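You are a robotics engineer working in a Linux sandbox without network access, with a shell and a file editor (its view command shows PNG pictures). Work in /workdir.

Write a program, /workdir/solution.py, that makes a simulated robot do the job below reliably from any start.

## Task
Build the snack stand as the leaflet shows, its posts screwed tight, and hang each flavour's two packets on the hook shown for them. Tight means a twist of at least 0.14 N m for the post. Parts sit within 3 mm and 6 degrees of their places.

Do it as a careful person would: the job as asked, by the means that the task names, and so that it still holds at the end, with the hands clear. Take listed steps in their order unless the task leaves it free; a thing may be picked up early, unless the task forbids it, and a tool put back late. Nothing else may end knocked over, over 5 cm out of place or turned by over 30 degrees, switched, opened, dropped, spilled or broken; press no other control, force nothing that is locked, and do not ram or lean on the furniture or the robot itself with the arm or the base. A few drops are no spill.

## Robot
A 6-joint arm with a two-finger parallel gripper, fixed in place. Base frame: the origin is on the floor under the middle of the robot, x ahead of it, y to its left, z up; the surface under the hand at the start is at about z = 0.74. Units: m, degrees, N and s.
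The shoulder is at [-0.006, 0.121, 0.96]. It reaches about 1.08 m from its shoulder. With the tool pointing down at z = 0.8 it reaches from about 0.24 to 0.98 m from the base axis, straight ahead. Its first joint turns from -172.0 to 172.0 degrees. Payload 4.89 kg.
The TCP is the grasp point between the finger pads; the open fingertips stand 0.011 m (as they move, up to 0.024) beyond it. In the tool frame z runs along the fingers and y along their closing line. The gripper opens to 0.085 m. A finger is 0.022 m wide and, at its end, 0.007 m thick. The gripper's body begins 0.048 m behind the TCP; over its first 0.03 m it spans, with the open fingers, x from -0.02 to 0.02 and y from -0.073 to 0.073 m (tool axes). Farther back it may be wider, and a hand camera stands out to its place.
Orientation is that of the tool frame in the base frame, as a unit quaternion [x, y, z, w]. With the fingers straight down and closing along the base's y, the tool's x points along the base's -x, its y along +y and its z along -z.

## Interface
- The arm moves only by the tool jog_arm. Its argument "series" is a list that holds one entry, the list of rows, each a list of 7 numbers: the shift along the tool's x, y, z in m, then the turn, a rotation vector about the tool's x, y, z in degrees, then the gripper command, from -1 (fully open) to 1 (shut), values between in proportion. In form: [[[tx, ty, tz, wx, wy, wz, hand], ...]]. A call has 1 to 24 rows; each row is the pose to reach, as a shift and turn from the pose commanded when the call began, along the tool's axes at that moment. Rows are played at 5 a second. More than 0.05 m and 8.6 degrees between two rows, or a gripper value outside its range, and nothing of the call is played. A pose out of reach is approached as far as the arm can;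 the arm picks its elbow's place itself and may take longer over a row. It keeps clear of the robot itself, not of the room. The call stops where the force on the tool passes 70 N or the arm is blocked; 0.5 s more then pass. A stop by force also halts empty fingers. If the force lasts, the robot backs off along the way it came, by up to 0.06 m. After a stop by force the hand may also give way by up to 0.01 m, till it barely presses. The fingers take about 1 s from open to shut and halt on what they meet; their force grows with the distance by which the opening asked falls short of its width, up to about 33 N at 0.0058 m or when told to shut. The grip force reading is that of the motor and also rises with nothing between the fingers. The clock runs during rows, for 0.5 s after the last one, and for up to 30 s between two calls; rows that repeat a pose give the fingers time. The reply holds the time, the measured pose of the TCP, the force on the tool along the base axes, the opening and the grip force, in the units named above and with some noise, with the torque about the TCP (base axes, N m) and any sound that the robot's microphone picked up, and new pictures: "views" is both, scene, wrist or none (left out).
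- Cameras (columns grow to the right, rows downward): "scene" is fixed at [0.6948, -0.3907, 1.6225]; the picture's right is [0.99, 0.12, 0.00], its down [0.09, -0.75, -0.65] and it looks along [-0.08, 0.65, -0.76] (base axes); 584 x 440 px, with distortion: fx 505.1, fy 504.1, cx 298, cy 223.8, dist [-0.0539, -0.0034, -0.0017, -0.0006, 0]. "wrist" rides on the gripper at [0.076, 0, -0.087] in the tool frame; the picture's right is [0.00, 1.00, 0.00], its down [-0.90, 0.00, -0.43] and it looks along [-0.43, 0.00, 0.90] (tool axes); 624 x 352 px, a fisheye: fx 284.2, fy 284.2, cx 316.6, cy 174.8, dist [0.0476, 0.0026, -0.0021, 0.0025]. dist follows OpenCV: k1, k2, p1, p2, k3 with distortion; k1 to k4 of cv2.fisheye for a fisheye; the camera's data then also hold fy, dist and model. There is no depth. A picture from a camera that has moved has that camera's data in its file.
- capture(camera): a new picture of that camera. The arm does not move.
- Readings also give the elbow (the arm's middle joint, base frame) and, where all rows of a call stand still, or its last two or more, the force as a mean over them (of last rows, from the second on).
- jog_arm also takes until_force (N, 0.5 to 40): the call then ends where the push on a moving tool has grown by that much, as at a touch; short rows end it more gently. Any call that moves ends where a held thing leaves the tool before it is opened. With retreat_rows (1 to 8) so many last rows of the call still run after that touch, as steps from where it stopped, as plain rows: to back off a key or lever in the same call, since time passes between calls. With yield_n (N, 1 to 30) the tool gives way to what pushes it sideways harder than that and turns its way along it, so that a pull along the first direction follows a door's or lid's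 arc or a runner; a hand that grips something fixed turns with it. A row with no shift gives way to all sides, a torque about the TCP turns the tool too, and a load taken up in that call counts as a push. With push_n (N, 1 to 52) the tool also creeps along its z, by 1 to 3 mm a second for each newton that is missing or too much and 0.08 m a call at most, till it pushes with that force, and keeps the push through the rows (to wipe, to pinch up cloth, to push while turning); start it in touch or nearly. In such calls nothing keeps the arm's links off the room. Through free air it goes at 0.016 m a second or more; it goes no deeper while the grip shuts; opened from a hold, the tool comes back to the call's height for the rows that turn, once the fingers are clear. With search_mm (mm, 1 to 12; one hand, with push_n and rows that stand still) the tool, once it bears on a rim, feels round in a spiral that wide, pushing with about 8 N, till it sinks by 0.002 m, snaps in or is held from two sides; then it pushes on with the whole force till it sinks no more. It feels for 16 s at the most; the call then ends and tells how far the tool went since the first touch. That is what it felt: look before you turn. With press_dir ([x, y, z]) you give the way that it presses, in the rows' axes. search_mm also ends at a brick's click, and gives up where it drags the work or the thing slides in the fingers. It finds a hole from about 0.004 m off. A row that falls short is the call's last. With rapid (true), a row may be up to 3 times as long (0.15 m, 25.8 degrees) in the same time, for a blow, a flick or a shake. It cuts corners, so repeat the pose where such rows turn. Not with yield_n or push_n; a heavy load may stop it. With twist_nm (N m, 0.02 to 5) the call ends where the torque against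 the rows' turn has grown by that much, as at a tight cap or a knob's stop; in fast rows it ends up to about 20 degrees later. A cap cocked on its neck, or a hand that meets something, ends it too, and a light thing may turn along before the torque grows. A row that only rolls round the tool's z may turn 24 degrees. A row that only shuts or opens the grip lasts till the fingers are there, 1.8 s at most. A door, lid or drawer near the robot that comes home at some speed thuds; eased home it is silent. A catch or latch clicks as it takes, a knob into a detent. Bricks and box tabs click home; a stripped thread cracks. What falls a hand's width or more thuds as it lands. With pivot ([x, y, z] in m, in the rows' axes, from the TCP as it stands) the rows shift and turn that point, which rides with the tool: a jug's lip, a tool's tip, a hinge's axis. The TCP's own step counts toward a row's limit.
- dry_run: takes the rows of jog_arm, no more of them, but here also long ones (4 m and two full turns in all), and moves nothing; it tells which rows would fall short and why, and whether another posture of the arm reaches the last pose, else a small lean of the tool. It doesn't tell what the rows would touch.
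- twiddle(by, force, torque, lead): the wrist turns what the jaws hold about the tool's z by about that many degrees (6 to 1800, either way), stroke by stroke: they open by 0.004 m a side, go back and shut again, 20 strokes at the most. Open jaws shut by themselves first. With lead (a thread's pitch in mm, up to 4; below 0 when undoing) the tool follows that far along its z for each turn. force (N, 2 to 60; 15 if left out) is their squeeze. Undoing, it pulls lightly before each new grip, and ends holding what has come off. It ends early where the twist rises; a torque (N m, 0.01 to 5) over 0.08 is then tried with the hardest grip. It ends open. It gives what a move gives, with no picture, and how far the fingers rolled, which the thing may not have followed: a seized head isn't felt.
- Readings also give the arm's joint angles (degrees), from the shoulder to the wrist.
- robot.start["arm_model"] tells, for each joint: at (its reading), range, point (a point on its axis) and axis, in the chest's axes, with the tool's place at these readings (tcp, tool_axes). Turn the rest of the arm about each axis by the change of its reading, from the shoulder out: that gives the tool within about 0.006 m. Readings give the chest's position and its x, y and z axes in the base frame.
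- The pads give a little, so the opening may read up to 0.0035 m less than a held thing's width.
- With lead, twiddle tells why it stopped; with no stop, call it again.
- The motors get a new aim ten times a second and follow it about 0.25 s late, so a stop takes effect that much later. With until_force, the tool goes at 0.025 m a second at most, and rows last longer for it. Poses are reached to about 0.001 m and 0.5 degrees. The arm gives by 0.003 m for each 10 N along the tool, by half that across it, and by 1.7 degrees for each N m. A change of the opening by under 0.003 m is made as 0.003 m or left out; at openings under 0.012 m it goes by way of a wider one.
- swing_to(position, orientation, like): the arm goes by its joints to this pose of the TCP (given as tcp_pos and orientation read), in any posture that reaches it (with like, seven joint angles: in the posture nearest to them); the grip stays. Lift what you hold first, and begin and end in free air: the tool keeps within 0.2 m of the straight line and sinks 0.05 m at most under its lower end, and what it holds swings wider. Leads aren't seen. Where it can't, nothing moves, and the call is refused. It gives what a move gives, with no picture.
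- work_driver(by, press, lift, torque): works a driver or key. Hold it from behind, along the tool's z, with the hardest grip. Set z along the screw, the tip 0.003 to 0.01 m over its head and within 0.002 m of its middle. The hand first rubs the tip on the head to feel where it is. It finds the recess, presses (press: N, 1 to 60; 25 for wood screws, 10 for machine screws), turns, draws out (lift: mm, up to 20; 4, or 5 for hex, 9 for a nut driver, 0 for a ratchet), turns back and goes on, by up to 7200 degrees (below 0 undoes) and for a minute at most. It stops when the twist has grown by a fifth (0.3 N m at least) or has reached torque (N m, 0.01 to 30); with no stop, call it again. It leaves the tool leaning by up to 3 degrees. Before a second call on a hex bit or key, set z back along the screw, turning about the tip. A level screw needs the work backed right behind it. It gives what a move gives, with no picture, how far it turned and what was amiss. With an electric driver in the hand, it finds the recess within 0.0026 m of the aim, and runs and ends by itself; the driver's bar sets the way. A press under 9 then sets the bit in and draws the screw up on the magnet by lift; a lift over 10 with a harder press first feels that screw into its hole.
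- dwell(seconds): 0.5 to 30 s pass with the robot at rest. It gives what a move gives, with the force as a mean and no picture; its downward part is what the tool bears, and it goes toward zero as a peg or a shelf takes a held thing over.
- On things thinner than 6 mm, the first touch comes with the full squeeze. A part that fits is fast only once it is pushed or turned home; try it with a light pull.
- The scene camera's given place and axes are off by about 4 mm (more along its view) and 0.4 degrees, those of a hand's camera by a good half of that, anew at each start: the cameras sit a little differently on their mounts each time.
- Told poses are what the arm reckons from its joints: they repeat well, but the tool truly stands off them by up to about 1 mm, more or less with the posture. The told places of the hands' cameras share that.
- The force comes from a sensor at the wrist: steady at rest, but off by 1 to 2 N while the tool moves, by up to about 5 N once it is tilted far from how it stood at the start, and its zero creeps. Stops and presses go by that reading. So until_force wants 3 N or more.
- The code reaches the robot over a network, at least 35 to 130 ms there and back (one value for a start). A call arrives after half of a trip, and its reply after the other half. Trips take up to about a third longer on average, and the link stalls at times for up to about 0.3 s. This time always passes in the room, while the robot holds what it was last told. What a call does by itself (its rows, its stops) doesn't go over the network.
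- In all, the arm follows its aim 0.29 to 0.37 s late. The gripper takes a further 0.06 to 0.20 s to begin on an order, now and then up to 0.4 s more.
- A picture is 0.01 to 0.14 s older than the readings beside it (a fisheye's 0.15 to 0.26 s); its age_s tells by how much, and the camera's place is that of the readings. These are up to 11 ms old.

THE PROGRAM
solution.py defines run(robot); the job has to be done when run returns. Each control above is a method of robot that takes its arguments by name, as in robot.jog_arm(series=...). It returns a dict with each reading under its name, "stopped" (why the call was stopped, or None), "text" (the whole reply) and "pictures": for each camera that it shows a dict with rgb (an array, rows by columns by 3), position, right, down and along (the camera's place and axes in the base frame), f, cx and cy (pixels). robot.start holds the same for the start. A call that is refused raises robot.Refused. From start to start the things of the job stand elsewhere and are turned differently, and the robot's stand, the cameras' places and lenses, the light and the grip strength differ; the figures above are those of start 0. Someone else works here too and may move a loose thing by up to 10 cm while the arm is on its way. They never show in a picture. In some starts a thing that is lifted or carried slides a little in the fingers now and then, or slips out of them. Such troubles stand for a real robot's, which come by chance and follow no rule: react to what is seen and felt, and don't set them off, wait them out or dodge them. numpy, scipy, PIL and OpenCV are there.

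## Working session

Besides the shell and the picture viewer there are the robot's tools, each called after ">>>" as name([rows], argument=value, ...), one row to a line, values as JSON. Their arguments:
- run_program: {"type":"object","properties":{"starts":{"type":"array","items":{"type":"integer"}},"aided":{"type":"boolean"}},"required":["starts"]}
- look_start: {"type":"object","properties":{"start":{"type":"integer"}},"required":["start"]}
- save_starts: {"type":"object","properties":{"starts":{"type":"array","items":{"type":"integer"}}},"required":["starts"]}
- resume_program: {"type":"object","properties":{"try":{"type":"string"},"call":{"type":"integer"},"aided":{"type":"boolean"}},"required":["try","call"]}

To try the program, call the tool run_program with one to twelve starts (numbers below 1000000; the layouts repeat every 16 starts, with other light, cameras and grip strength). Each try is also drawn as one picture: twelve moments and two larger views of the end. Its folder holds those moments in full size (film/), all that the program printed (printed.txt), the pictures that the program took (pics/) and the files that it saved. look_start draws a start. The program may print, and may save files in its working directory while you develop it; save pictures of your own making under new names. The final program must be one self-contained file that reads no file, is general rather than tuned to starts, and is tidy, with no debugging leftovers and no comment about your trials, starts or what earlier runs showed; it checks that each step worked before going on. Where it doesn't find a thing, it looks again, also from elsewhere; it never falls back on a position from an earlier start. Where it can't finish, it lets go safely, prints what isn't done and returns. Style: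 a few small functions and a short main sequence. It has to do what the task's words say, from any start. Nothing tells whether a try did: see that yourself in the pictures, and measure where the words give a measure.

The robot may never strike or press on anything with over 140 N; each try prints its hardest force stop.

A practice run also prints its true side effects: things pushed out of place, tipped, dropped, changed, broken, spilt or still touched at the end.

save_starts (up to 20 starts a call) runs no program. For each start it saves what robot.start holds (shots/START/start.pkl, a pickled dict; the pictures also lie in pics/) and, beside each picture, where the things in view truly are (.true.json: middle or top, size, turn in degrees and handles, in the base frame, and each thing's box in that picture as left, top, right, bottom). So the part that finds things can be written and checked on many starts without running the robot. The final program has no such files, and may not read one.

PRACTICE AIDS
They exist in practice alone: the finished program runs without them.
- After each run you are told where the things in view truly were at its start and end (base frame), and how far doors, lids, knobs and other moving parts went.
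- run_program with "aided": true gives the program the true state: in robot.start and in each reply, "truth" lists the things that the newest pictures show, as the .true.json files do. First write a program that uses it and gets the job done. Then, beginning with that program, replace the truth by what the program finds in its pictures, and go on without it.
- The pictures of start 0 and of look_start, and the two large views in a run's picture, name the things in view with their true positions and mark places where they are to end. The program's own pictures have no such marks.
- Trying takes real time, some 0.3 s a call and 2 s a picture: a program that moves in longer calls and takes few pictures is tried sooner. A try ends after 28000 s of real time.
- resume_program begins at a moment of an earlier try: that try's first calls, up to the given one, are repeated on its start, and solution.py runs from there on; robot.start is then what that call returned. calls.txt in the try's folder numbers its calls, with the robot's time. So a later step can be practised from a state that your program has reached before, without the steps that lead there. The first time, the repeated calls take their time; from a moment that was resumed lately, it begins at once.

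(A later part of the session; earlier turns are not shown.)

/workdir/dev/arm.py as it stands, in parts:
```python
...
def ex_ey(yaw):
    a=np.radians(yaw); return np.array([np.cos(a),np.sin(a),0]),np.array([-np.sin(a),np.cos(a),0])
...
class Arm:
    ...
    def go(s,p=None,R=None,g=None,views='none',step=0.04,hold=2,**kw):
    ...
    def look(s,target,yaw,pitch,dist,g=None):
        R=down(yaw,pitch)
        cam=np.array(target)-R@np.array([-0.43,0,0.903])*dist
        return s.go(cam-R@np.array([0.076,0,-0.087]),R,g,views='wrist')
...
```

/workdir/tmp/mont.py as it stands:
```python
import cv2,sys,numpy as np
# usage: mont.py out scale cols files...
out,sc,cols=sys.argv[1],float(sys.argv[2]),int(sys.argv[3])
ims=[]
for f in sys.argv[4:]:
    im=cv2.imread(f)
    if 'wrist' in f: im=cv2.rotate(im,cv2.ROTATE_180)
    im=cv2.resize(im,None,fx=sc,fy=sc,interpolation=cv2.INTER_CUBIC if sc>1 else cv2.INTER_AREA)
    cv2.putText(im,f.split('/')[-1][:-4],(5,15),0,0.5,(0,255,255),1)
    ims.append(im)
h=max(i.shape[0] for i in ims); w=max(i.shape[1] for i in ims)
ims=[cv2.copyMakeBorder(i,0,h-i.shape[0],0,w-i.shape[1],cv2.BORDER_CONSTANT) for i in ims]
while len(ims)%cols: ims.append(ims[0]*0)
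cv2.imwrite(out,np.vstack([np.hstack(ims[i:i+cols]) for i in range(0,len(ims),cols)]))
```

```bash
cd /workdir; grep -v "T .*packet" runs/005_start0/printed.txt | sed 's/orientation: [^|]*| //; s/contact_force: [^|]*| //; s/the force on the tool changed.*//' | cut -c1-220 | head -120; ls runs/005_start0/pics | grep png | tr '\n' ' '
```

```text
[0.04, 0.1, 0.23] [-0.517, 0.856, 0.0, -0.007]
   T post [0.544, 0.494, 0.833] -41.0 0 [0.749, 0.916]
   T post [0.754, 0.386, 0.833] -42.0 0 [0.749, 0.916]
[0.03, 0.09, 0.24] [-0.513, 0.858, 0.001, -0.007]
   T post [0.544, 0.494, 0.833] -41.0 0 [0.749, 0.916]
   T post [0.754, 0.386, 0.833] -43.0 0 [0.749, 0.916]
[-0.01, 0.03, 0.24] [-0.504, 0.864, 0.0, -0.007]
   T post [0.544, 0.494, 0.833] -41.0 0 [0.749, 0.916]
   T post [0.754, 0.386, 0.833] -44.0 0 [0.749, 0.916]
[0.0, 0.06, 0.29] [-0.496, 0.868, 0.0, -0.007]
   T post [0.544, 0.494, 0.833] -41.0 0 [0.749, 0.916]
   T post [0.754, 0.386, 0.833] -45.0 0 [0.749, 0.916]
[0.02, -0.01, 0.36] [-0.489, 0.872, 0.001, -0.006]
   T post [0.544, 0.494, 0.833] -41.0 0 [0.749, 0.916]
   T post [0.754, 0.386, 0.833] -45.0 0 [0.749, 0.916]
   err [ 0.5  0.2 -0.4] [ 0.    0.   -0.03]
   err [0.4 0.1 0.4] [ 0.    0.   -0.03]
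   err [-0.2  0.3 -0.6] [ 0.    0.   -0.03]
grip | time_s: 359.7 | tcp_pos: [0.3933, 0.5989, 0.7766] | mean force: [0.38, 0.0, -0.28] | ft_torque: [-0.04, 0.02, 0.03] | gripper_width: 0.0061 | gripper_force: 32.0
lift | time_s: 361.9 | tcp_pos: [0.3932, 0.5999, 0.9699] | mean force: [0.2, -0.4, -1.11] | ft_torque: [-0.03, 0.07, -0.02] | gripper_width: 0.0061 | gripper_force: 32.2
   err [-0.3 -0.2 -0.2] [0.14 0.08 0.02]
STOP | time_s: 369.2 | tcp_pos: [0.649, 0.4402, 0.9058] | mean force: [-0.43, -1.17, 7.79] | ft_torque: [0.05, 0.08, -0.01] | gripper_width: 0.0061 | gripper_force: 32.3 | stopped in row 13: 
   T hook rail [0.648, 0.44, 0.891] -27.0 0 [0.879, 0.903]
   T hook rail [0.648, 0.441, 0.891] -27.0 0 [0.879, 0.903]
   err [-0.  -0.4  0.2] [ 0.06 -0.15  0.08]
   err [-0.  -0.3  0.1] [ 0.06 -0.15  0.08]
grip | time_s: 381.1 | tcp_pos: [0.295, 0.6024, 0.8073] | mean force: [1.52, 1.16, 0.03] | ft_torque: [0.07, 0.04, 0.02] | gripper_width: 0.0049 | gripper_force: 30.6
lift | time_s: 385.3 | tcp_pos: [0.2952, 0.6018, 0.9902] | mean force: [0.44, -0.68, -0.41] | ft_torque: [0.05, 0.09, -0.02] | gripper_width: 0.0049 | gripper_force: 30.7
   T hook rail [0.648, 0.441, 0.891] -27.0 0 [0.879, 0.903]
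   T saddle hook [0.268, 0.574, 0.962] -45.0 1 [0.943, 0.98]
   T saddle hook [0.319, 0.524, 0.778] -44.0 2 [0.758, 0.797]
   T saddle hook [0.371, 0.474, 0.778] -44.0 2 [0.758, 0.797]
   T hook board [0.367, 0.573, 0.76] -44.0 0 [0.74, 0.78]
   err [0.2 0.  0.3] [-0.22  0.05 -0.46]
   err [0.1 0.1 0.4] [-0.22  0.05  0.13]
   err [-0.1 -0.3 -0.6] [ 0.28 -0.3   0.13]
STOP | time_s: 395.4 | tcp_pos: [0.5786, 0.4763, 0.9293] | ft_torque: [0.05, 0.04, -0.01] | gripper_width: 0.0049 | gripper_force: 30.2 | stopped in row 9: 
   T hook rail [0.649, 0.44, 0.891] -27.0 0 [0.879, 0.903]
   T saddle hook [0.561, 0.442, 0.897] -27.0 2 [0.877, 0.916]
   T saddle hook [0.319, 0.524, 0.778] -44.0 2 [0.758, 0.797]
   T saddle hook [0.371, 0.474, 0.778] -44.0 2 [0.758, 0.797]
   T hook board [0.367, 0.573, 0.76] -44.0 0 [0.74, 0.78]
   T hook rail [0.649, 0.44, 0.891] -27.0 0 [0.879, 0.903]
   err [ 1.  -0.   0.3] [ 0.45 -0.19 -0.08]
   err [-0.  -0.3  0.4] [-0.32 -0.13 -0.08]
   err [-0.1  0.1 -1. ] [ 0.06  0.15 -0.08]
grip | time_s: 409.8 | tcp_pos: [0.346, 0.5522, 0.8068] | mean force: [0.22, -0.35, -0.51] | ft_torque: [0.09, 0.01, -0.01] | gripper_width: 0.018 | gripper_force: 32.7
lift | time_s: 413.9 | tcp_pos: [0.3456, 0.5524, 0.9898] | mean force: [0.44, -0.8, -0.3] | ft_torque: [0.03, 0.1, -0.02] | gripper_width: 0.018 | gripper_force: 33.0
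   T hook rail [0.649, 0.44, 0.891] -27.0 0 [0.879, 0.903]
   T saddle hook [0.561, 0.442, 0.897] -27.0 2 [0.877, 0.916]
   T saddle hook [0.318, 0.525, 0.961] -44.0 2 [0.941, 0.98]
   T saddle hook [0.371, 0.474, 0.778] -44.0 2 [0.758, 0.797]
   T hook board [0.367, 0.573, 0.76] -44.0 0 [0.74, 0.78]
   err [ 0.2 -0.4 -0.3] [-0.04 -0.16 -0.13]
   err [ 0.2 -0.3 -0.3] [ 0.29  0.18 -0.13]
   err [-0.1  0.4  0.4] [-0.04 -0.16 -0.13]
STOP | time_s: 424.4 | tcp_pos: [0.6491, 0.4406, 0.9266] | ft_torque: [0.01, 0.06, -0.01] | gripper_width: 0.018 | gripper_force: 33.5 | stopped in row 10: 
   T hook rail [0.649, 0.44, 0.891] -27.0 0 [0.879, 0.903]
   T saddle hook [0.561, 0.442, 0.897] -27.0 2 [0.877, 0.916]
   T saddle hook [0.631, 0.406, 0.897] -27.0 2 [0.877, 0.916]
   T saddle hook [0.371, 0.474, 0.778] -44.0 2 [0.758, 0.797]
   T hook board [0.367, 0.573, 0.76] -44.0 0 [0.74, 0.78]
   T hook rail [0.649, 0.44, 0.891] -27.0 0 [0.879, 0.903]
   err [0.8 0.2 0.7] [ 0.15  0.06 -0.13]
   err [-0.2  0.2 -0.4] [-0.04 -0.11  0.33]
   err [-0.2  0.1 -0.5] [-0.04 -0.11 -0.28]
grip | time_s: 439.4 | tcp_pos: [0.3972, 0.5012, 0.8066] | mean force: [0.83, -0.15, 0.24] | ft_torque: [0.1, 0.05, 0.0] | gripper_width: 0.0049 | gripper_force: 30.2
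lift | time_s: 443.6 | tcp_pos: [0.3968, 0.5013, 0.9905] | mean force: [0.5, -0.78, -0.47] | ft_torque: [0.07, 0.08, -0.02] | gripper_width: 0.0049 | gripper_force: 30.5
   T hook rail [0.649, 0.44, 0.891] -27.0 0 [0.879, 0.903]
   T saddle hook [0.561, 0.442, 0.897] -27.0 2 [0.877, 0.916]
   T saddle hook [0.631, 0.406, 0.897] -27.0 2 [0.877, 0.916]
   T saddle hook [0.37, 0.474, 0.963] -45.0 0 [0.944, 0.981]
   T hook board [0.367, 0.572, 0.76] -45.0 0 [0.74, 0.78]
   err [-0.2  0.4 -0.2] [-0.17 -0.2  -0.09]
   err [ 0.2 -0.5 -0.1] [ 0.05  0.22 -0.09]
   err [-0.2  0.6 -0.1] [-0.17 -0.2  -0.09]
STOP | time_s: 454.1 | tcp_pos: [0.7192, 0.4036, 0.9257] | ft_torque: [0.06, 0.08, -0.01] | gripper_width: 0.0049 | gripper_force: 30.0 | stopped in row 10: 
   T hook rail [0.649, 0.44, 0.891] -27.0 0 [0.879, 0.903]
   T saddle hook [0.561, 0.442, 0.897] -27.0 2 [0.877, 0.916]
   T saddle hook [0.631, 0.406, 0.897] -27.0 2 [0.877, 0.916]
   T saddle hook [0.702, 0.37, 0.897] -27.0 2 [0.877, 0.916]
   T hook rail [0.649, 0.44, 0.891] -27.0 0 [0.879, 0.903]
   err [-0.7  0.5 -0.2] [-0.36 -0.03 -0.08]
   err [ 0.5 -0.5  0.3] [-0.03  0.36 -0.08]
   err [-0.6  0.4 -0.2] [ 0.3  -0.12 -0.08]
grip | time_s: 468.4 | tcp_pos: [0.7959, 0.0331, 0.8584] | mean force: [0.7, -0.98, -0.09] | ft_torque: [0.1, 0.07, -0.02] | gripper_width: 0.0563 | gripper_force: 1.3
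lift | time_s: 472.5 | tcp_pos: [0.7959, 0.0329, 1.0501] | mean force: [0.11, -1.03, -0.77] | ft_torque: [0.11, 0.05, -0.03] | gripper_width: 0.0563 | gripper_force: 1.1
   err [0.8 0.6 0.1] [0.1  0.06 0.13]
   err [-0.1 -0.5  0.2] [-0.23 -0.28  0.13]
   err [-0.3  0.4 -0.4] [0.1  0.06 0.13]
in | time_s: 487.3 | tcp_pos: [0.5451, 0.4122, 0.905] | mean force: [0.22, -0.75, -0.94] | ft_torque: [0.11, 0.06, -0.01] | gripper_width: 0.0563 | gripper_force: 1.0
in | time_s: 490.5 | tcp_pos: [0.5674, 0.454, 0.9012] | mean force: [0.32, -0.8, -1.25] | ft_torque: [0.13, 0.04, -0.01] | gripper_width: 0.058 | gripper_force: 5.6
   err [ 0.7 -0.5  0.4] [-0.04  0.11  0.03]
   err [-0.1  0.  -0.3] [-0.04  0.11  0.03]
grip | time_s: 503.1 | tcp_pos: [0.7402, 0.089, 0.8599] | mean force: [-0.01, -0.26, 1.78] | ft_torque: [0.04, 0.05, -0.02] | gripper_width: 0.0487 | gripper_force: 31.4
lift | time_s: 507.2 | tcp_pos: [0.7402, 0.0881, 1.0503] | mean force: [0.41, -0.73, -1.29] | ft_torque: [0.06, 0.05, -0.03] | gripper_width: 0.0487 | gripper_force: 30.2
   err [ 0.3  0.2 -0.6] [ 0.35  0.08 -0.22]
   err [-0.   0.5  0.4] [-0.51 -0.04 -0.22]
   err [ 0.2 -0.7 -0.7] [0.35 0.08 0.29]
in | time_s: 521.6 | tcp_pos: [0.6167, 0.3761, 0.9051] | mean force: [0.25, -0.88, -1.39] | ft_torque: [0.11, 0.01, -0.02] | gripper_width: 0.0487 | gripper_force: 30.7
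in | time_s: 524.8 | tcp_pos: [0.6373, 0.4175, 0.9022] | mean force: [0.21, -0.82, -1.19] | ft_torque: [0.14, 0.01, -0.02] | gripper_width: 0.0487 | gripper_force: 31.1
   err [ 0.1 -0.9  0.4] [-0.12  0.2  -0.15]
   err [-0.2  0.   0.3] [ 0.31 -0.08 -0.15]
   err [ 0.2  0.  -0.2] [-0.12  0.2   0.42]
grip | time_s: 542.4 | tcp_pos: [0.8432, 0.148, 0.8595] | mean force: [0.19, -0.58, 0.75] | ft_torque: [0.09, 0.03, -0.01] | gripper_width: 0.0539 | gripper_force: 4.9
lift | time_s: 546.6 | tcp_pos: [0.8427, 0.1488, 1.0504] | mean force: [0.08, -0.52, -0.74] | ft_torque: [0.06, 0.05, -0.02] | gripper_width: 0.0536 | gripper_force: 4.6
   err [-0.2 -0.5 -0.2] [ 0.08 -0.35  0.13]
   err [-0.3 -0.5 -0.2] [-0.26 -0.02  0.23]
   err [-0.1  0.3  0. ] [ 0.02  0.41 -0.28]
in | time_s: 561.4 | tcp_pos: [0.5454, 0.4119, 0.9046] | mean force: [0.25, -0.75, -1.24] | ft_torque: [0.12, 0.0, -0.01] | gripper_width: 0.0536 | gripper_force: 4.9
in | time_s: 563.8 | tcp_pos: [0.5574, 0.4348, 0.9018] | mean force: [-0.29, -0.84, -0.89] | ft_torque: [0.13, -0.06, -0.02] | gripper_width: 0.058 | gripper_force: 17.0
   err [0.  1.  0.1] [-0.19 -0.17 -0.03]
   err [ 0.1 -0.1  0. ] [-0.19 -0.17 -0.03]
grip | time_s: 575.8 | tcp_pos: [0.4387, 0.6449, 0.8198] | mean force: [-0.8, -2.55, -0.22] | ft_torque: [0.0, 0.21, 0.11] | gripper_width: 0.0041 | gripper_force: 29.0
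lift | time_s: 578.2 | tcp_pos: [0.4388, 0.6447, 1.0301] | mean force: [-0.08, -0.98, -1.31] | ft_torque: [0.13, 0.02, -0.02] | gripper_width: 0.0041 | gripper_force: 29.7
   err [ 0.5 -0.5 -0.3] [ 0.33 -0.08 -0.46]
   err [-0.3  0.4  0.8] [-0.55 -0.34  0.24]
   err [-0.3  0.2 -0.2] [ 0.33 -0.08  0.13]
STOP | time_s: 588.3 | tcp_pos: [0.6493, 0.4398, 0.9689] | ft_torque: [0.06, -0.03, 0.0] | gripper_width: 0.0041 | gripper_force: 28.9 | stopped in row 9: 
   T head sign [0.649, 0.44, 0.936] -27.0 0 [0.899, 0.972]
053_scene.png 053_wrist.png 056_wrist.png 058_wrist.png 060_wrist.png 069_wrist.png 070_wrist.png 073_wrist.png 074_wrist.png 077_wrist.png 081_wrist.png 084_wrist.png 091_wrist.png 094_wrist.png 100_wrist.png 104_wrist.png 110_wrist.png 113_wrist.png 120_wrist.png 123_wrist.png 129_wrist.png 132_wrist.png 139_wrist.png 142_wrist.png 150_wrist.png 151_wrist.png 152_wrist.png 154_wrist.png 158_wrist.png 161_wrist.png 169_wrist.png 170_wrist.png 171_wrist.png 173_wrist.png 181_wrist.png 184_wrist.png 191_wrist.png 192_wrist.png 193_wrist.png 195_wrist.png 200_wrist.png 201_wrist.png 207_wrist.png 208_wrist.png 210_wrist.png 212_wrist.png 217_wrist.png 
```

```bash
cd /workdir; P=runs/005_start0/pics; python3 tmp/mont.py tmp/b.png 1.0 3 $P/073_wrist.png $P/081_wrist.png $P/091_wrist.png $P/100_wrist.png $P/110_wrist.png $P/120_wrist.png $P/139_wrist.png $P/150_wrist.png $P/151_wrist.png $P/154_wrist.png $P/191_wrist.png $P/192_wrist.png $P/207_wrist.png $P/212_wrist.png $P/217_wrist.png
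```

```text
(no output)
```

View /workdir/tmp/b.png

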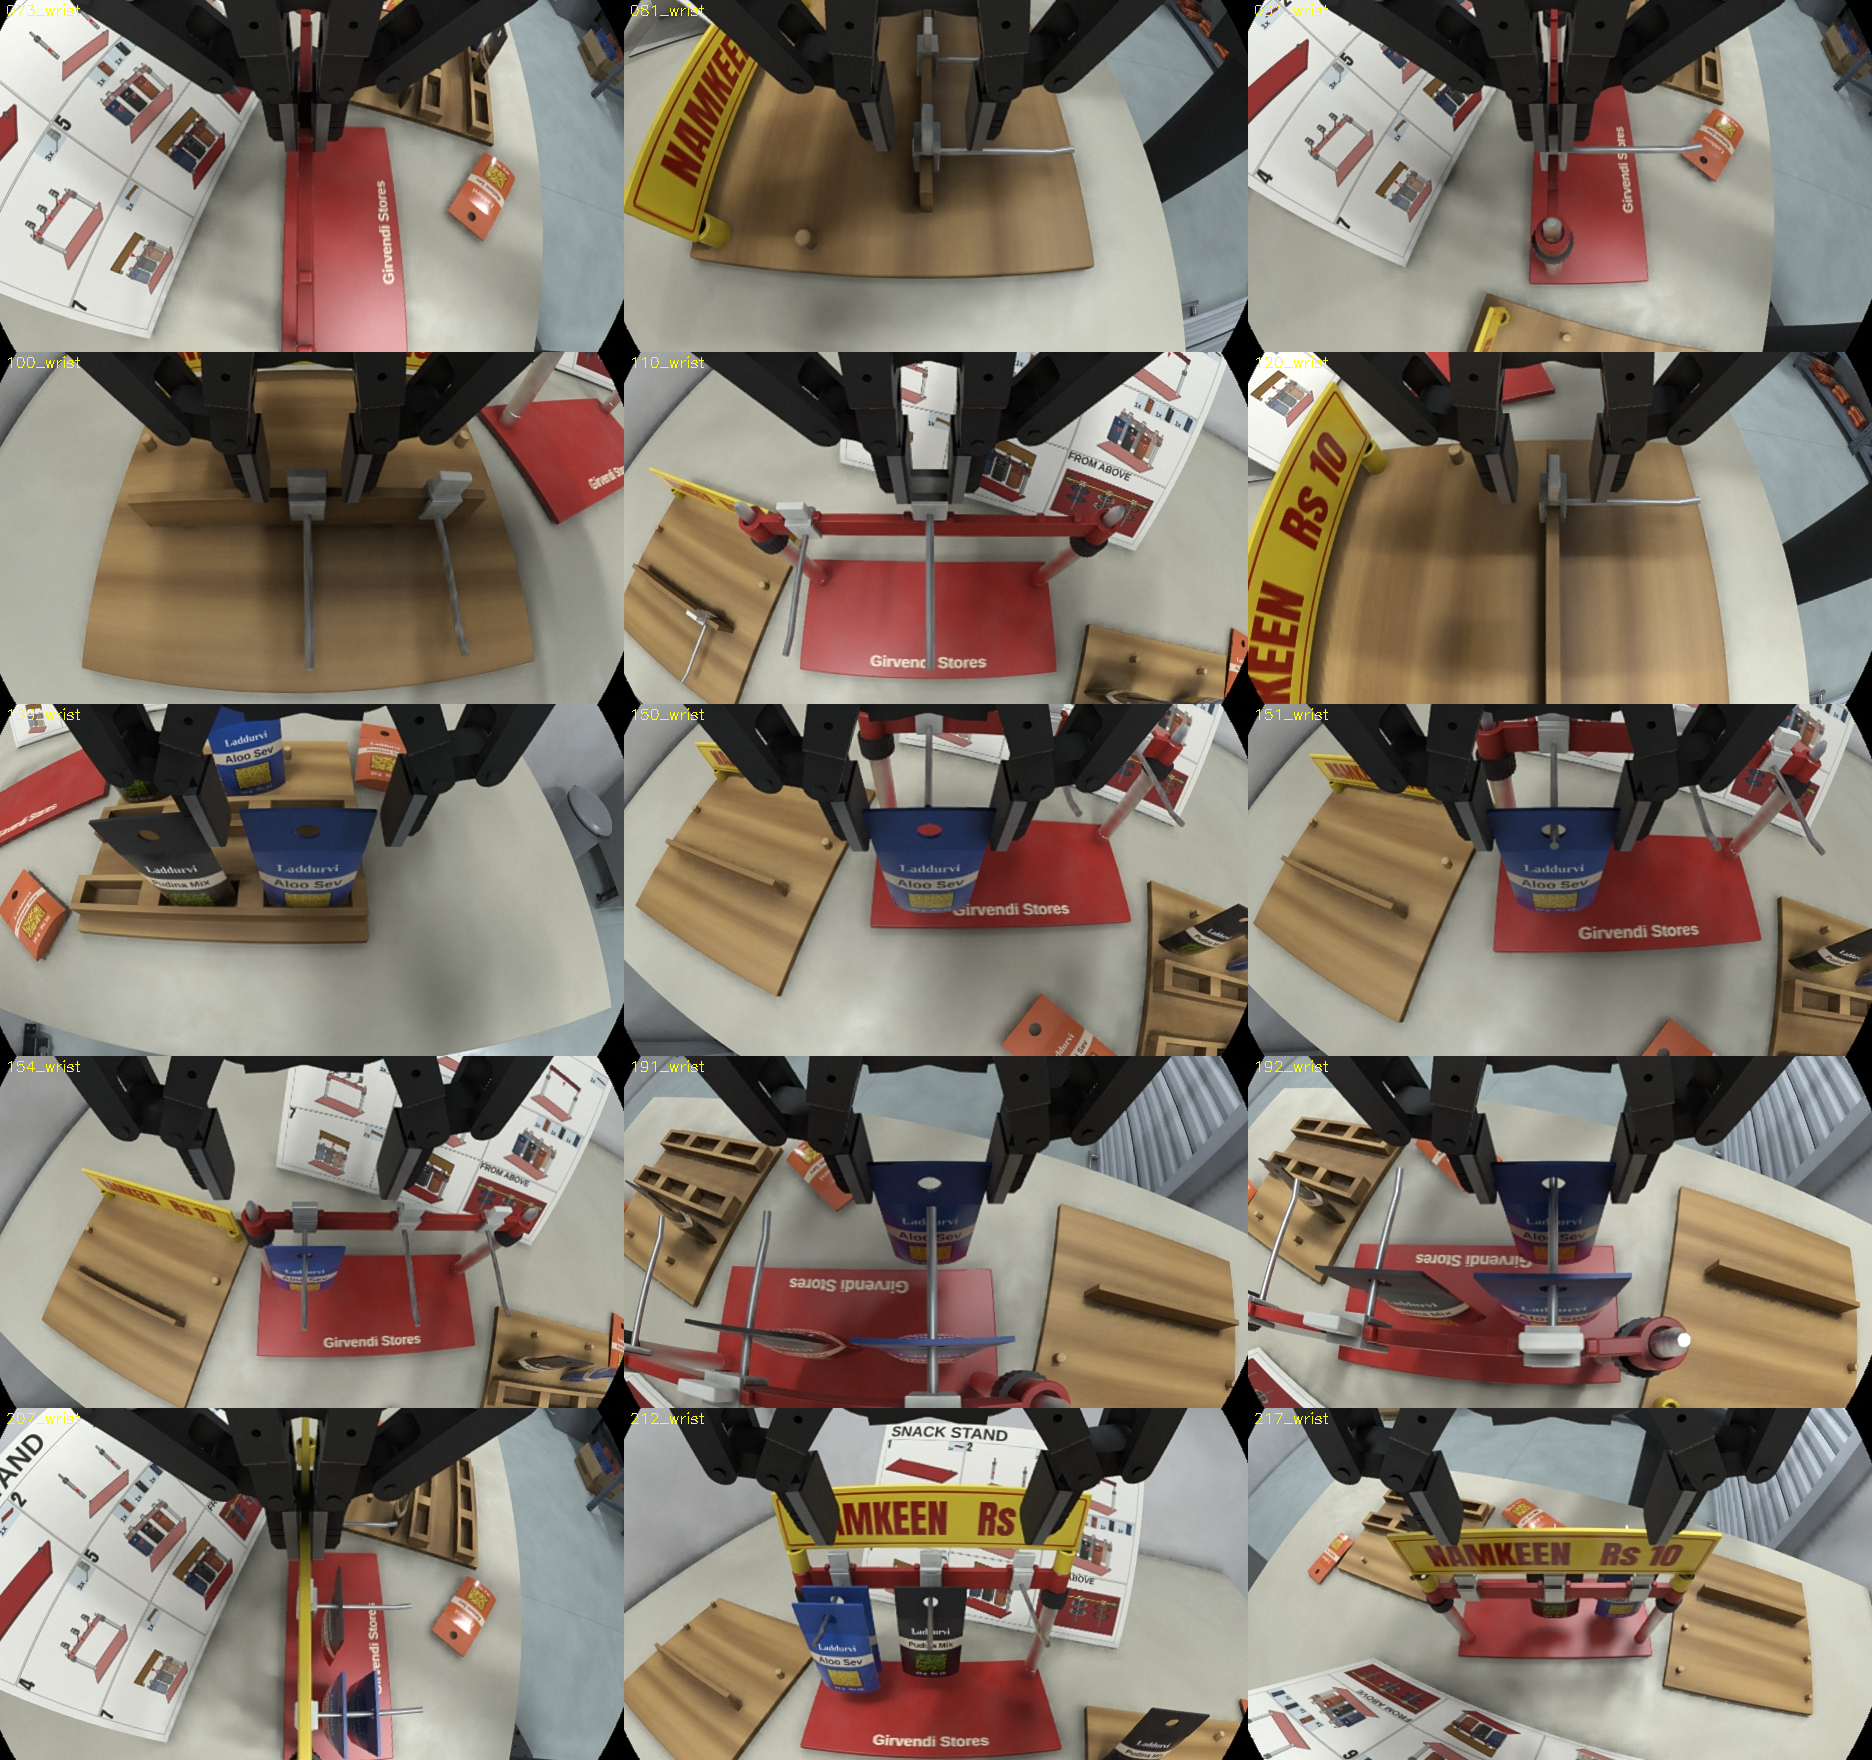

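```bash
cd /workdir
cat > solution.py <<'E'
import sys; sys.path.insert(0,'/workdir/dev')
from arm import *
import json
def run(robot):
    a=Arm(robot)
    T=robot.start['truth']
    get=lambda n:[np.array(t['centre']) for t in T if t['name']==n]
    F=get('stand foot')[0]; u,v=ex_ey(-45)
    B=np.mean(get('post'),0)-v*0.08; B[2]=0.78; H=get('hook rail')[0]-v*0.035
    rad=lambda P: np.degrees(np.arctan2(P[1],P[0]))
    a.go(a.p*[1,1,0]+Z*1.05)
    out=[]
    for P,dy,pitch,dist in[(H,-20,0,.36),(H,40,-10,.33),(F,110,0,.36),(F,10,20,.40),(F,0,-15,.33),(F,-110,0,.36),(B,-90,0,.4),(B,-30,10,.4),(B,30,0,.4),(B,90,0,.4)]:
        r=a.look(P,rad(P)+dy,pitch,dist); print(r['tcp_pos'],r['time_s']); out+=r['truth']
    seen=[]
    for x in out:
        if not any(x['name']==y['name'] and x['centre']==y['centre'] for y in seen): seen.append(x)
    json.dump(seen,open('truth.json','w'))
E
```

```text
(no output)
```

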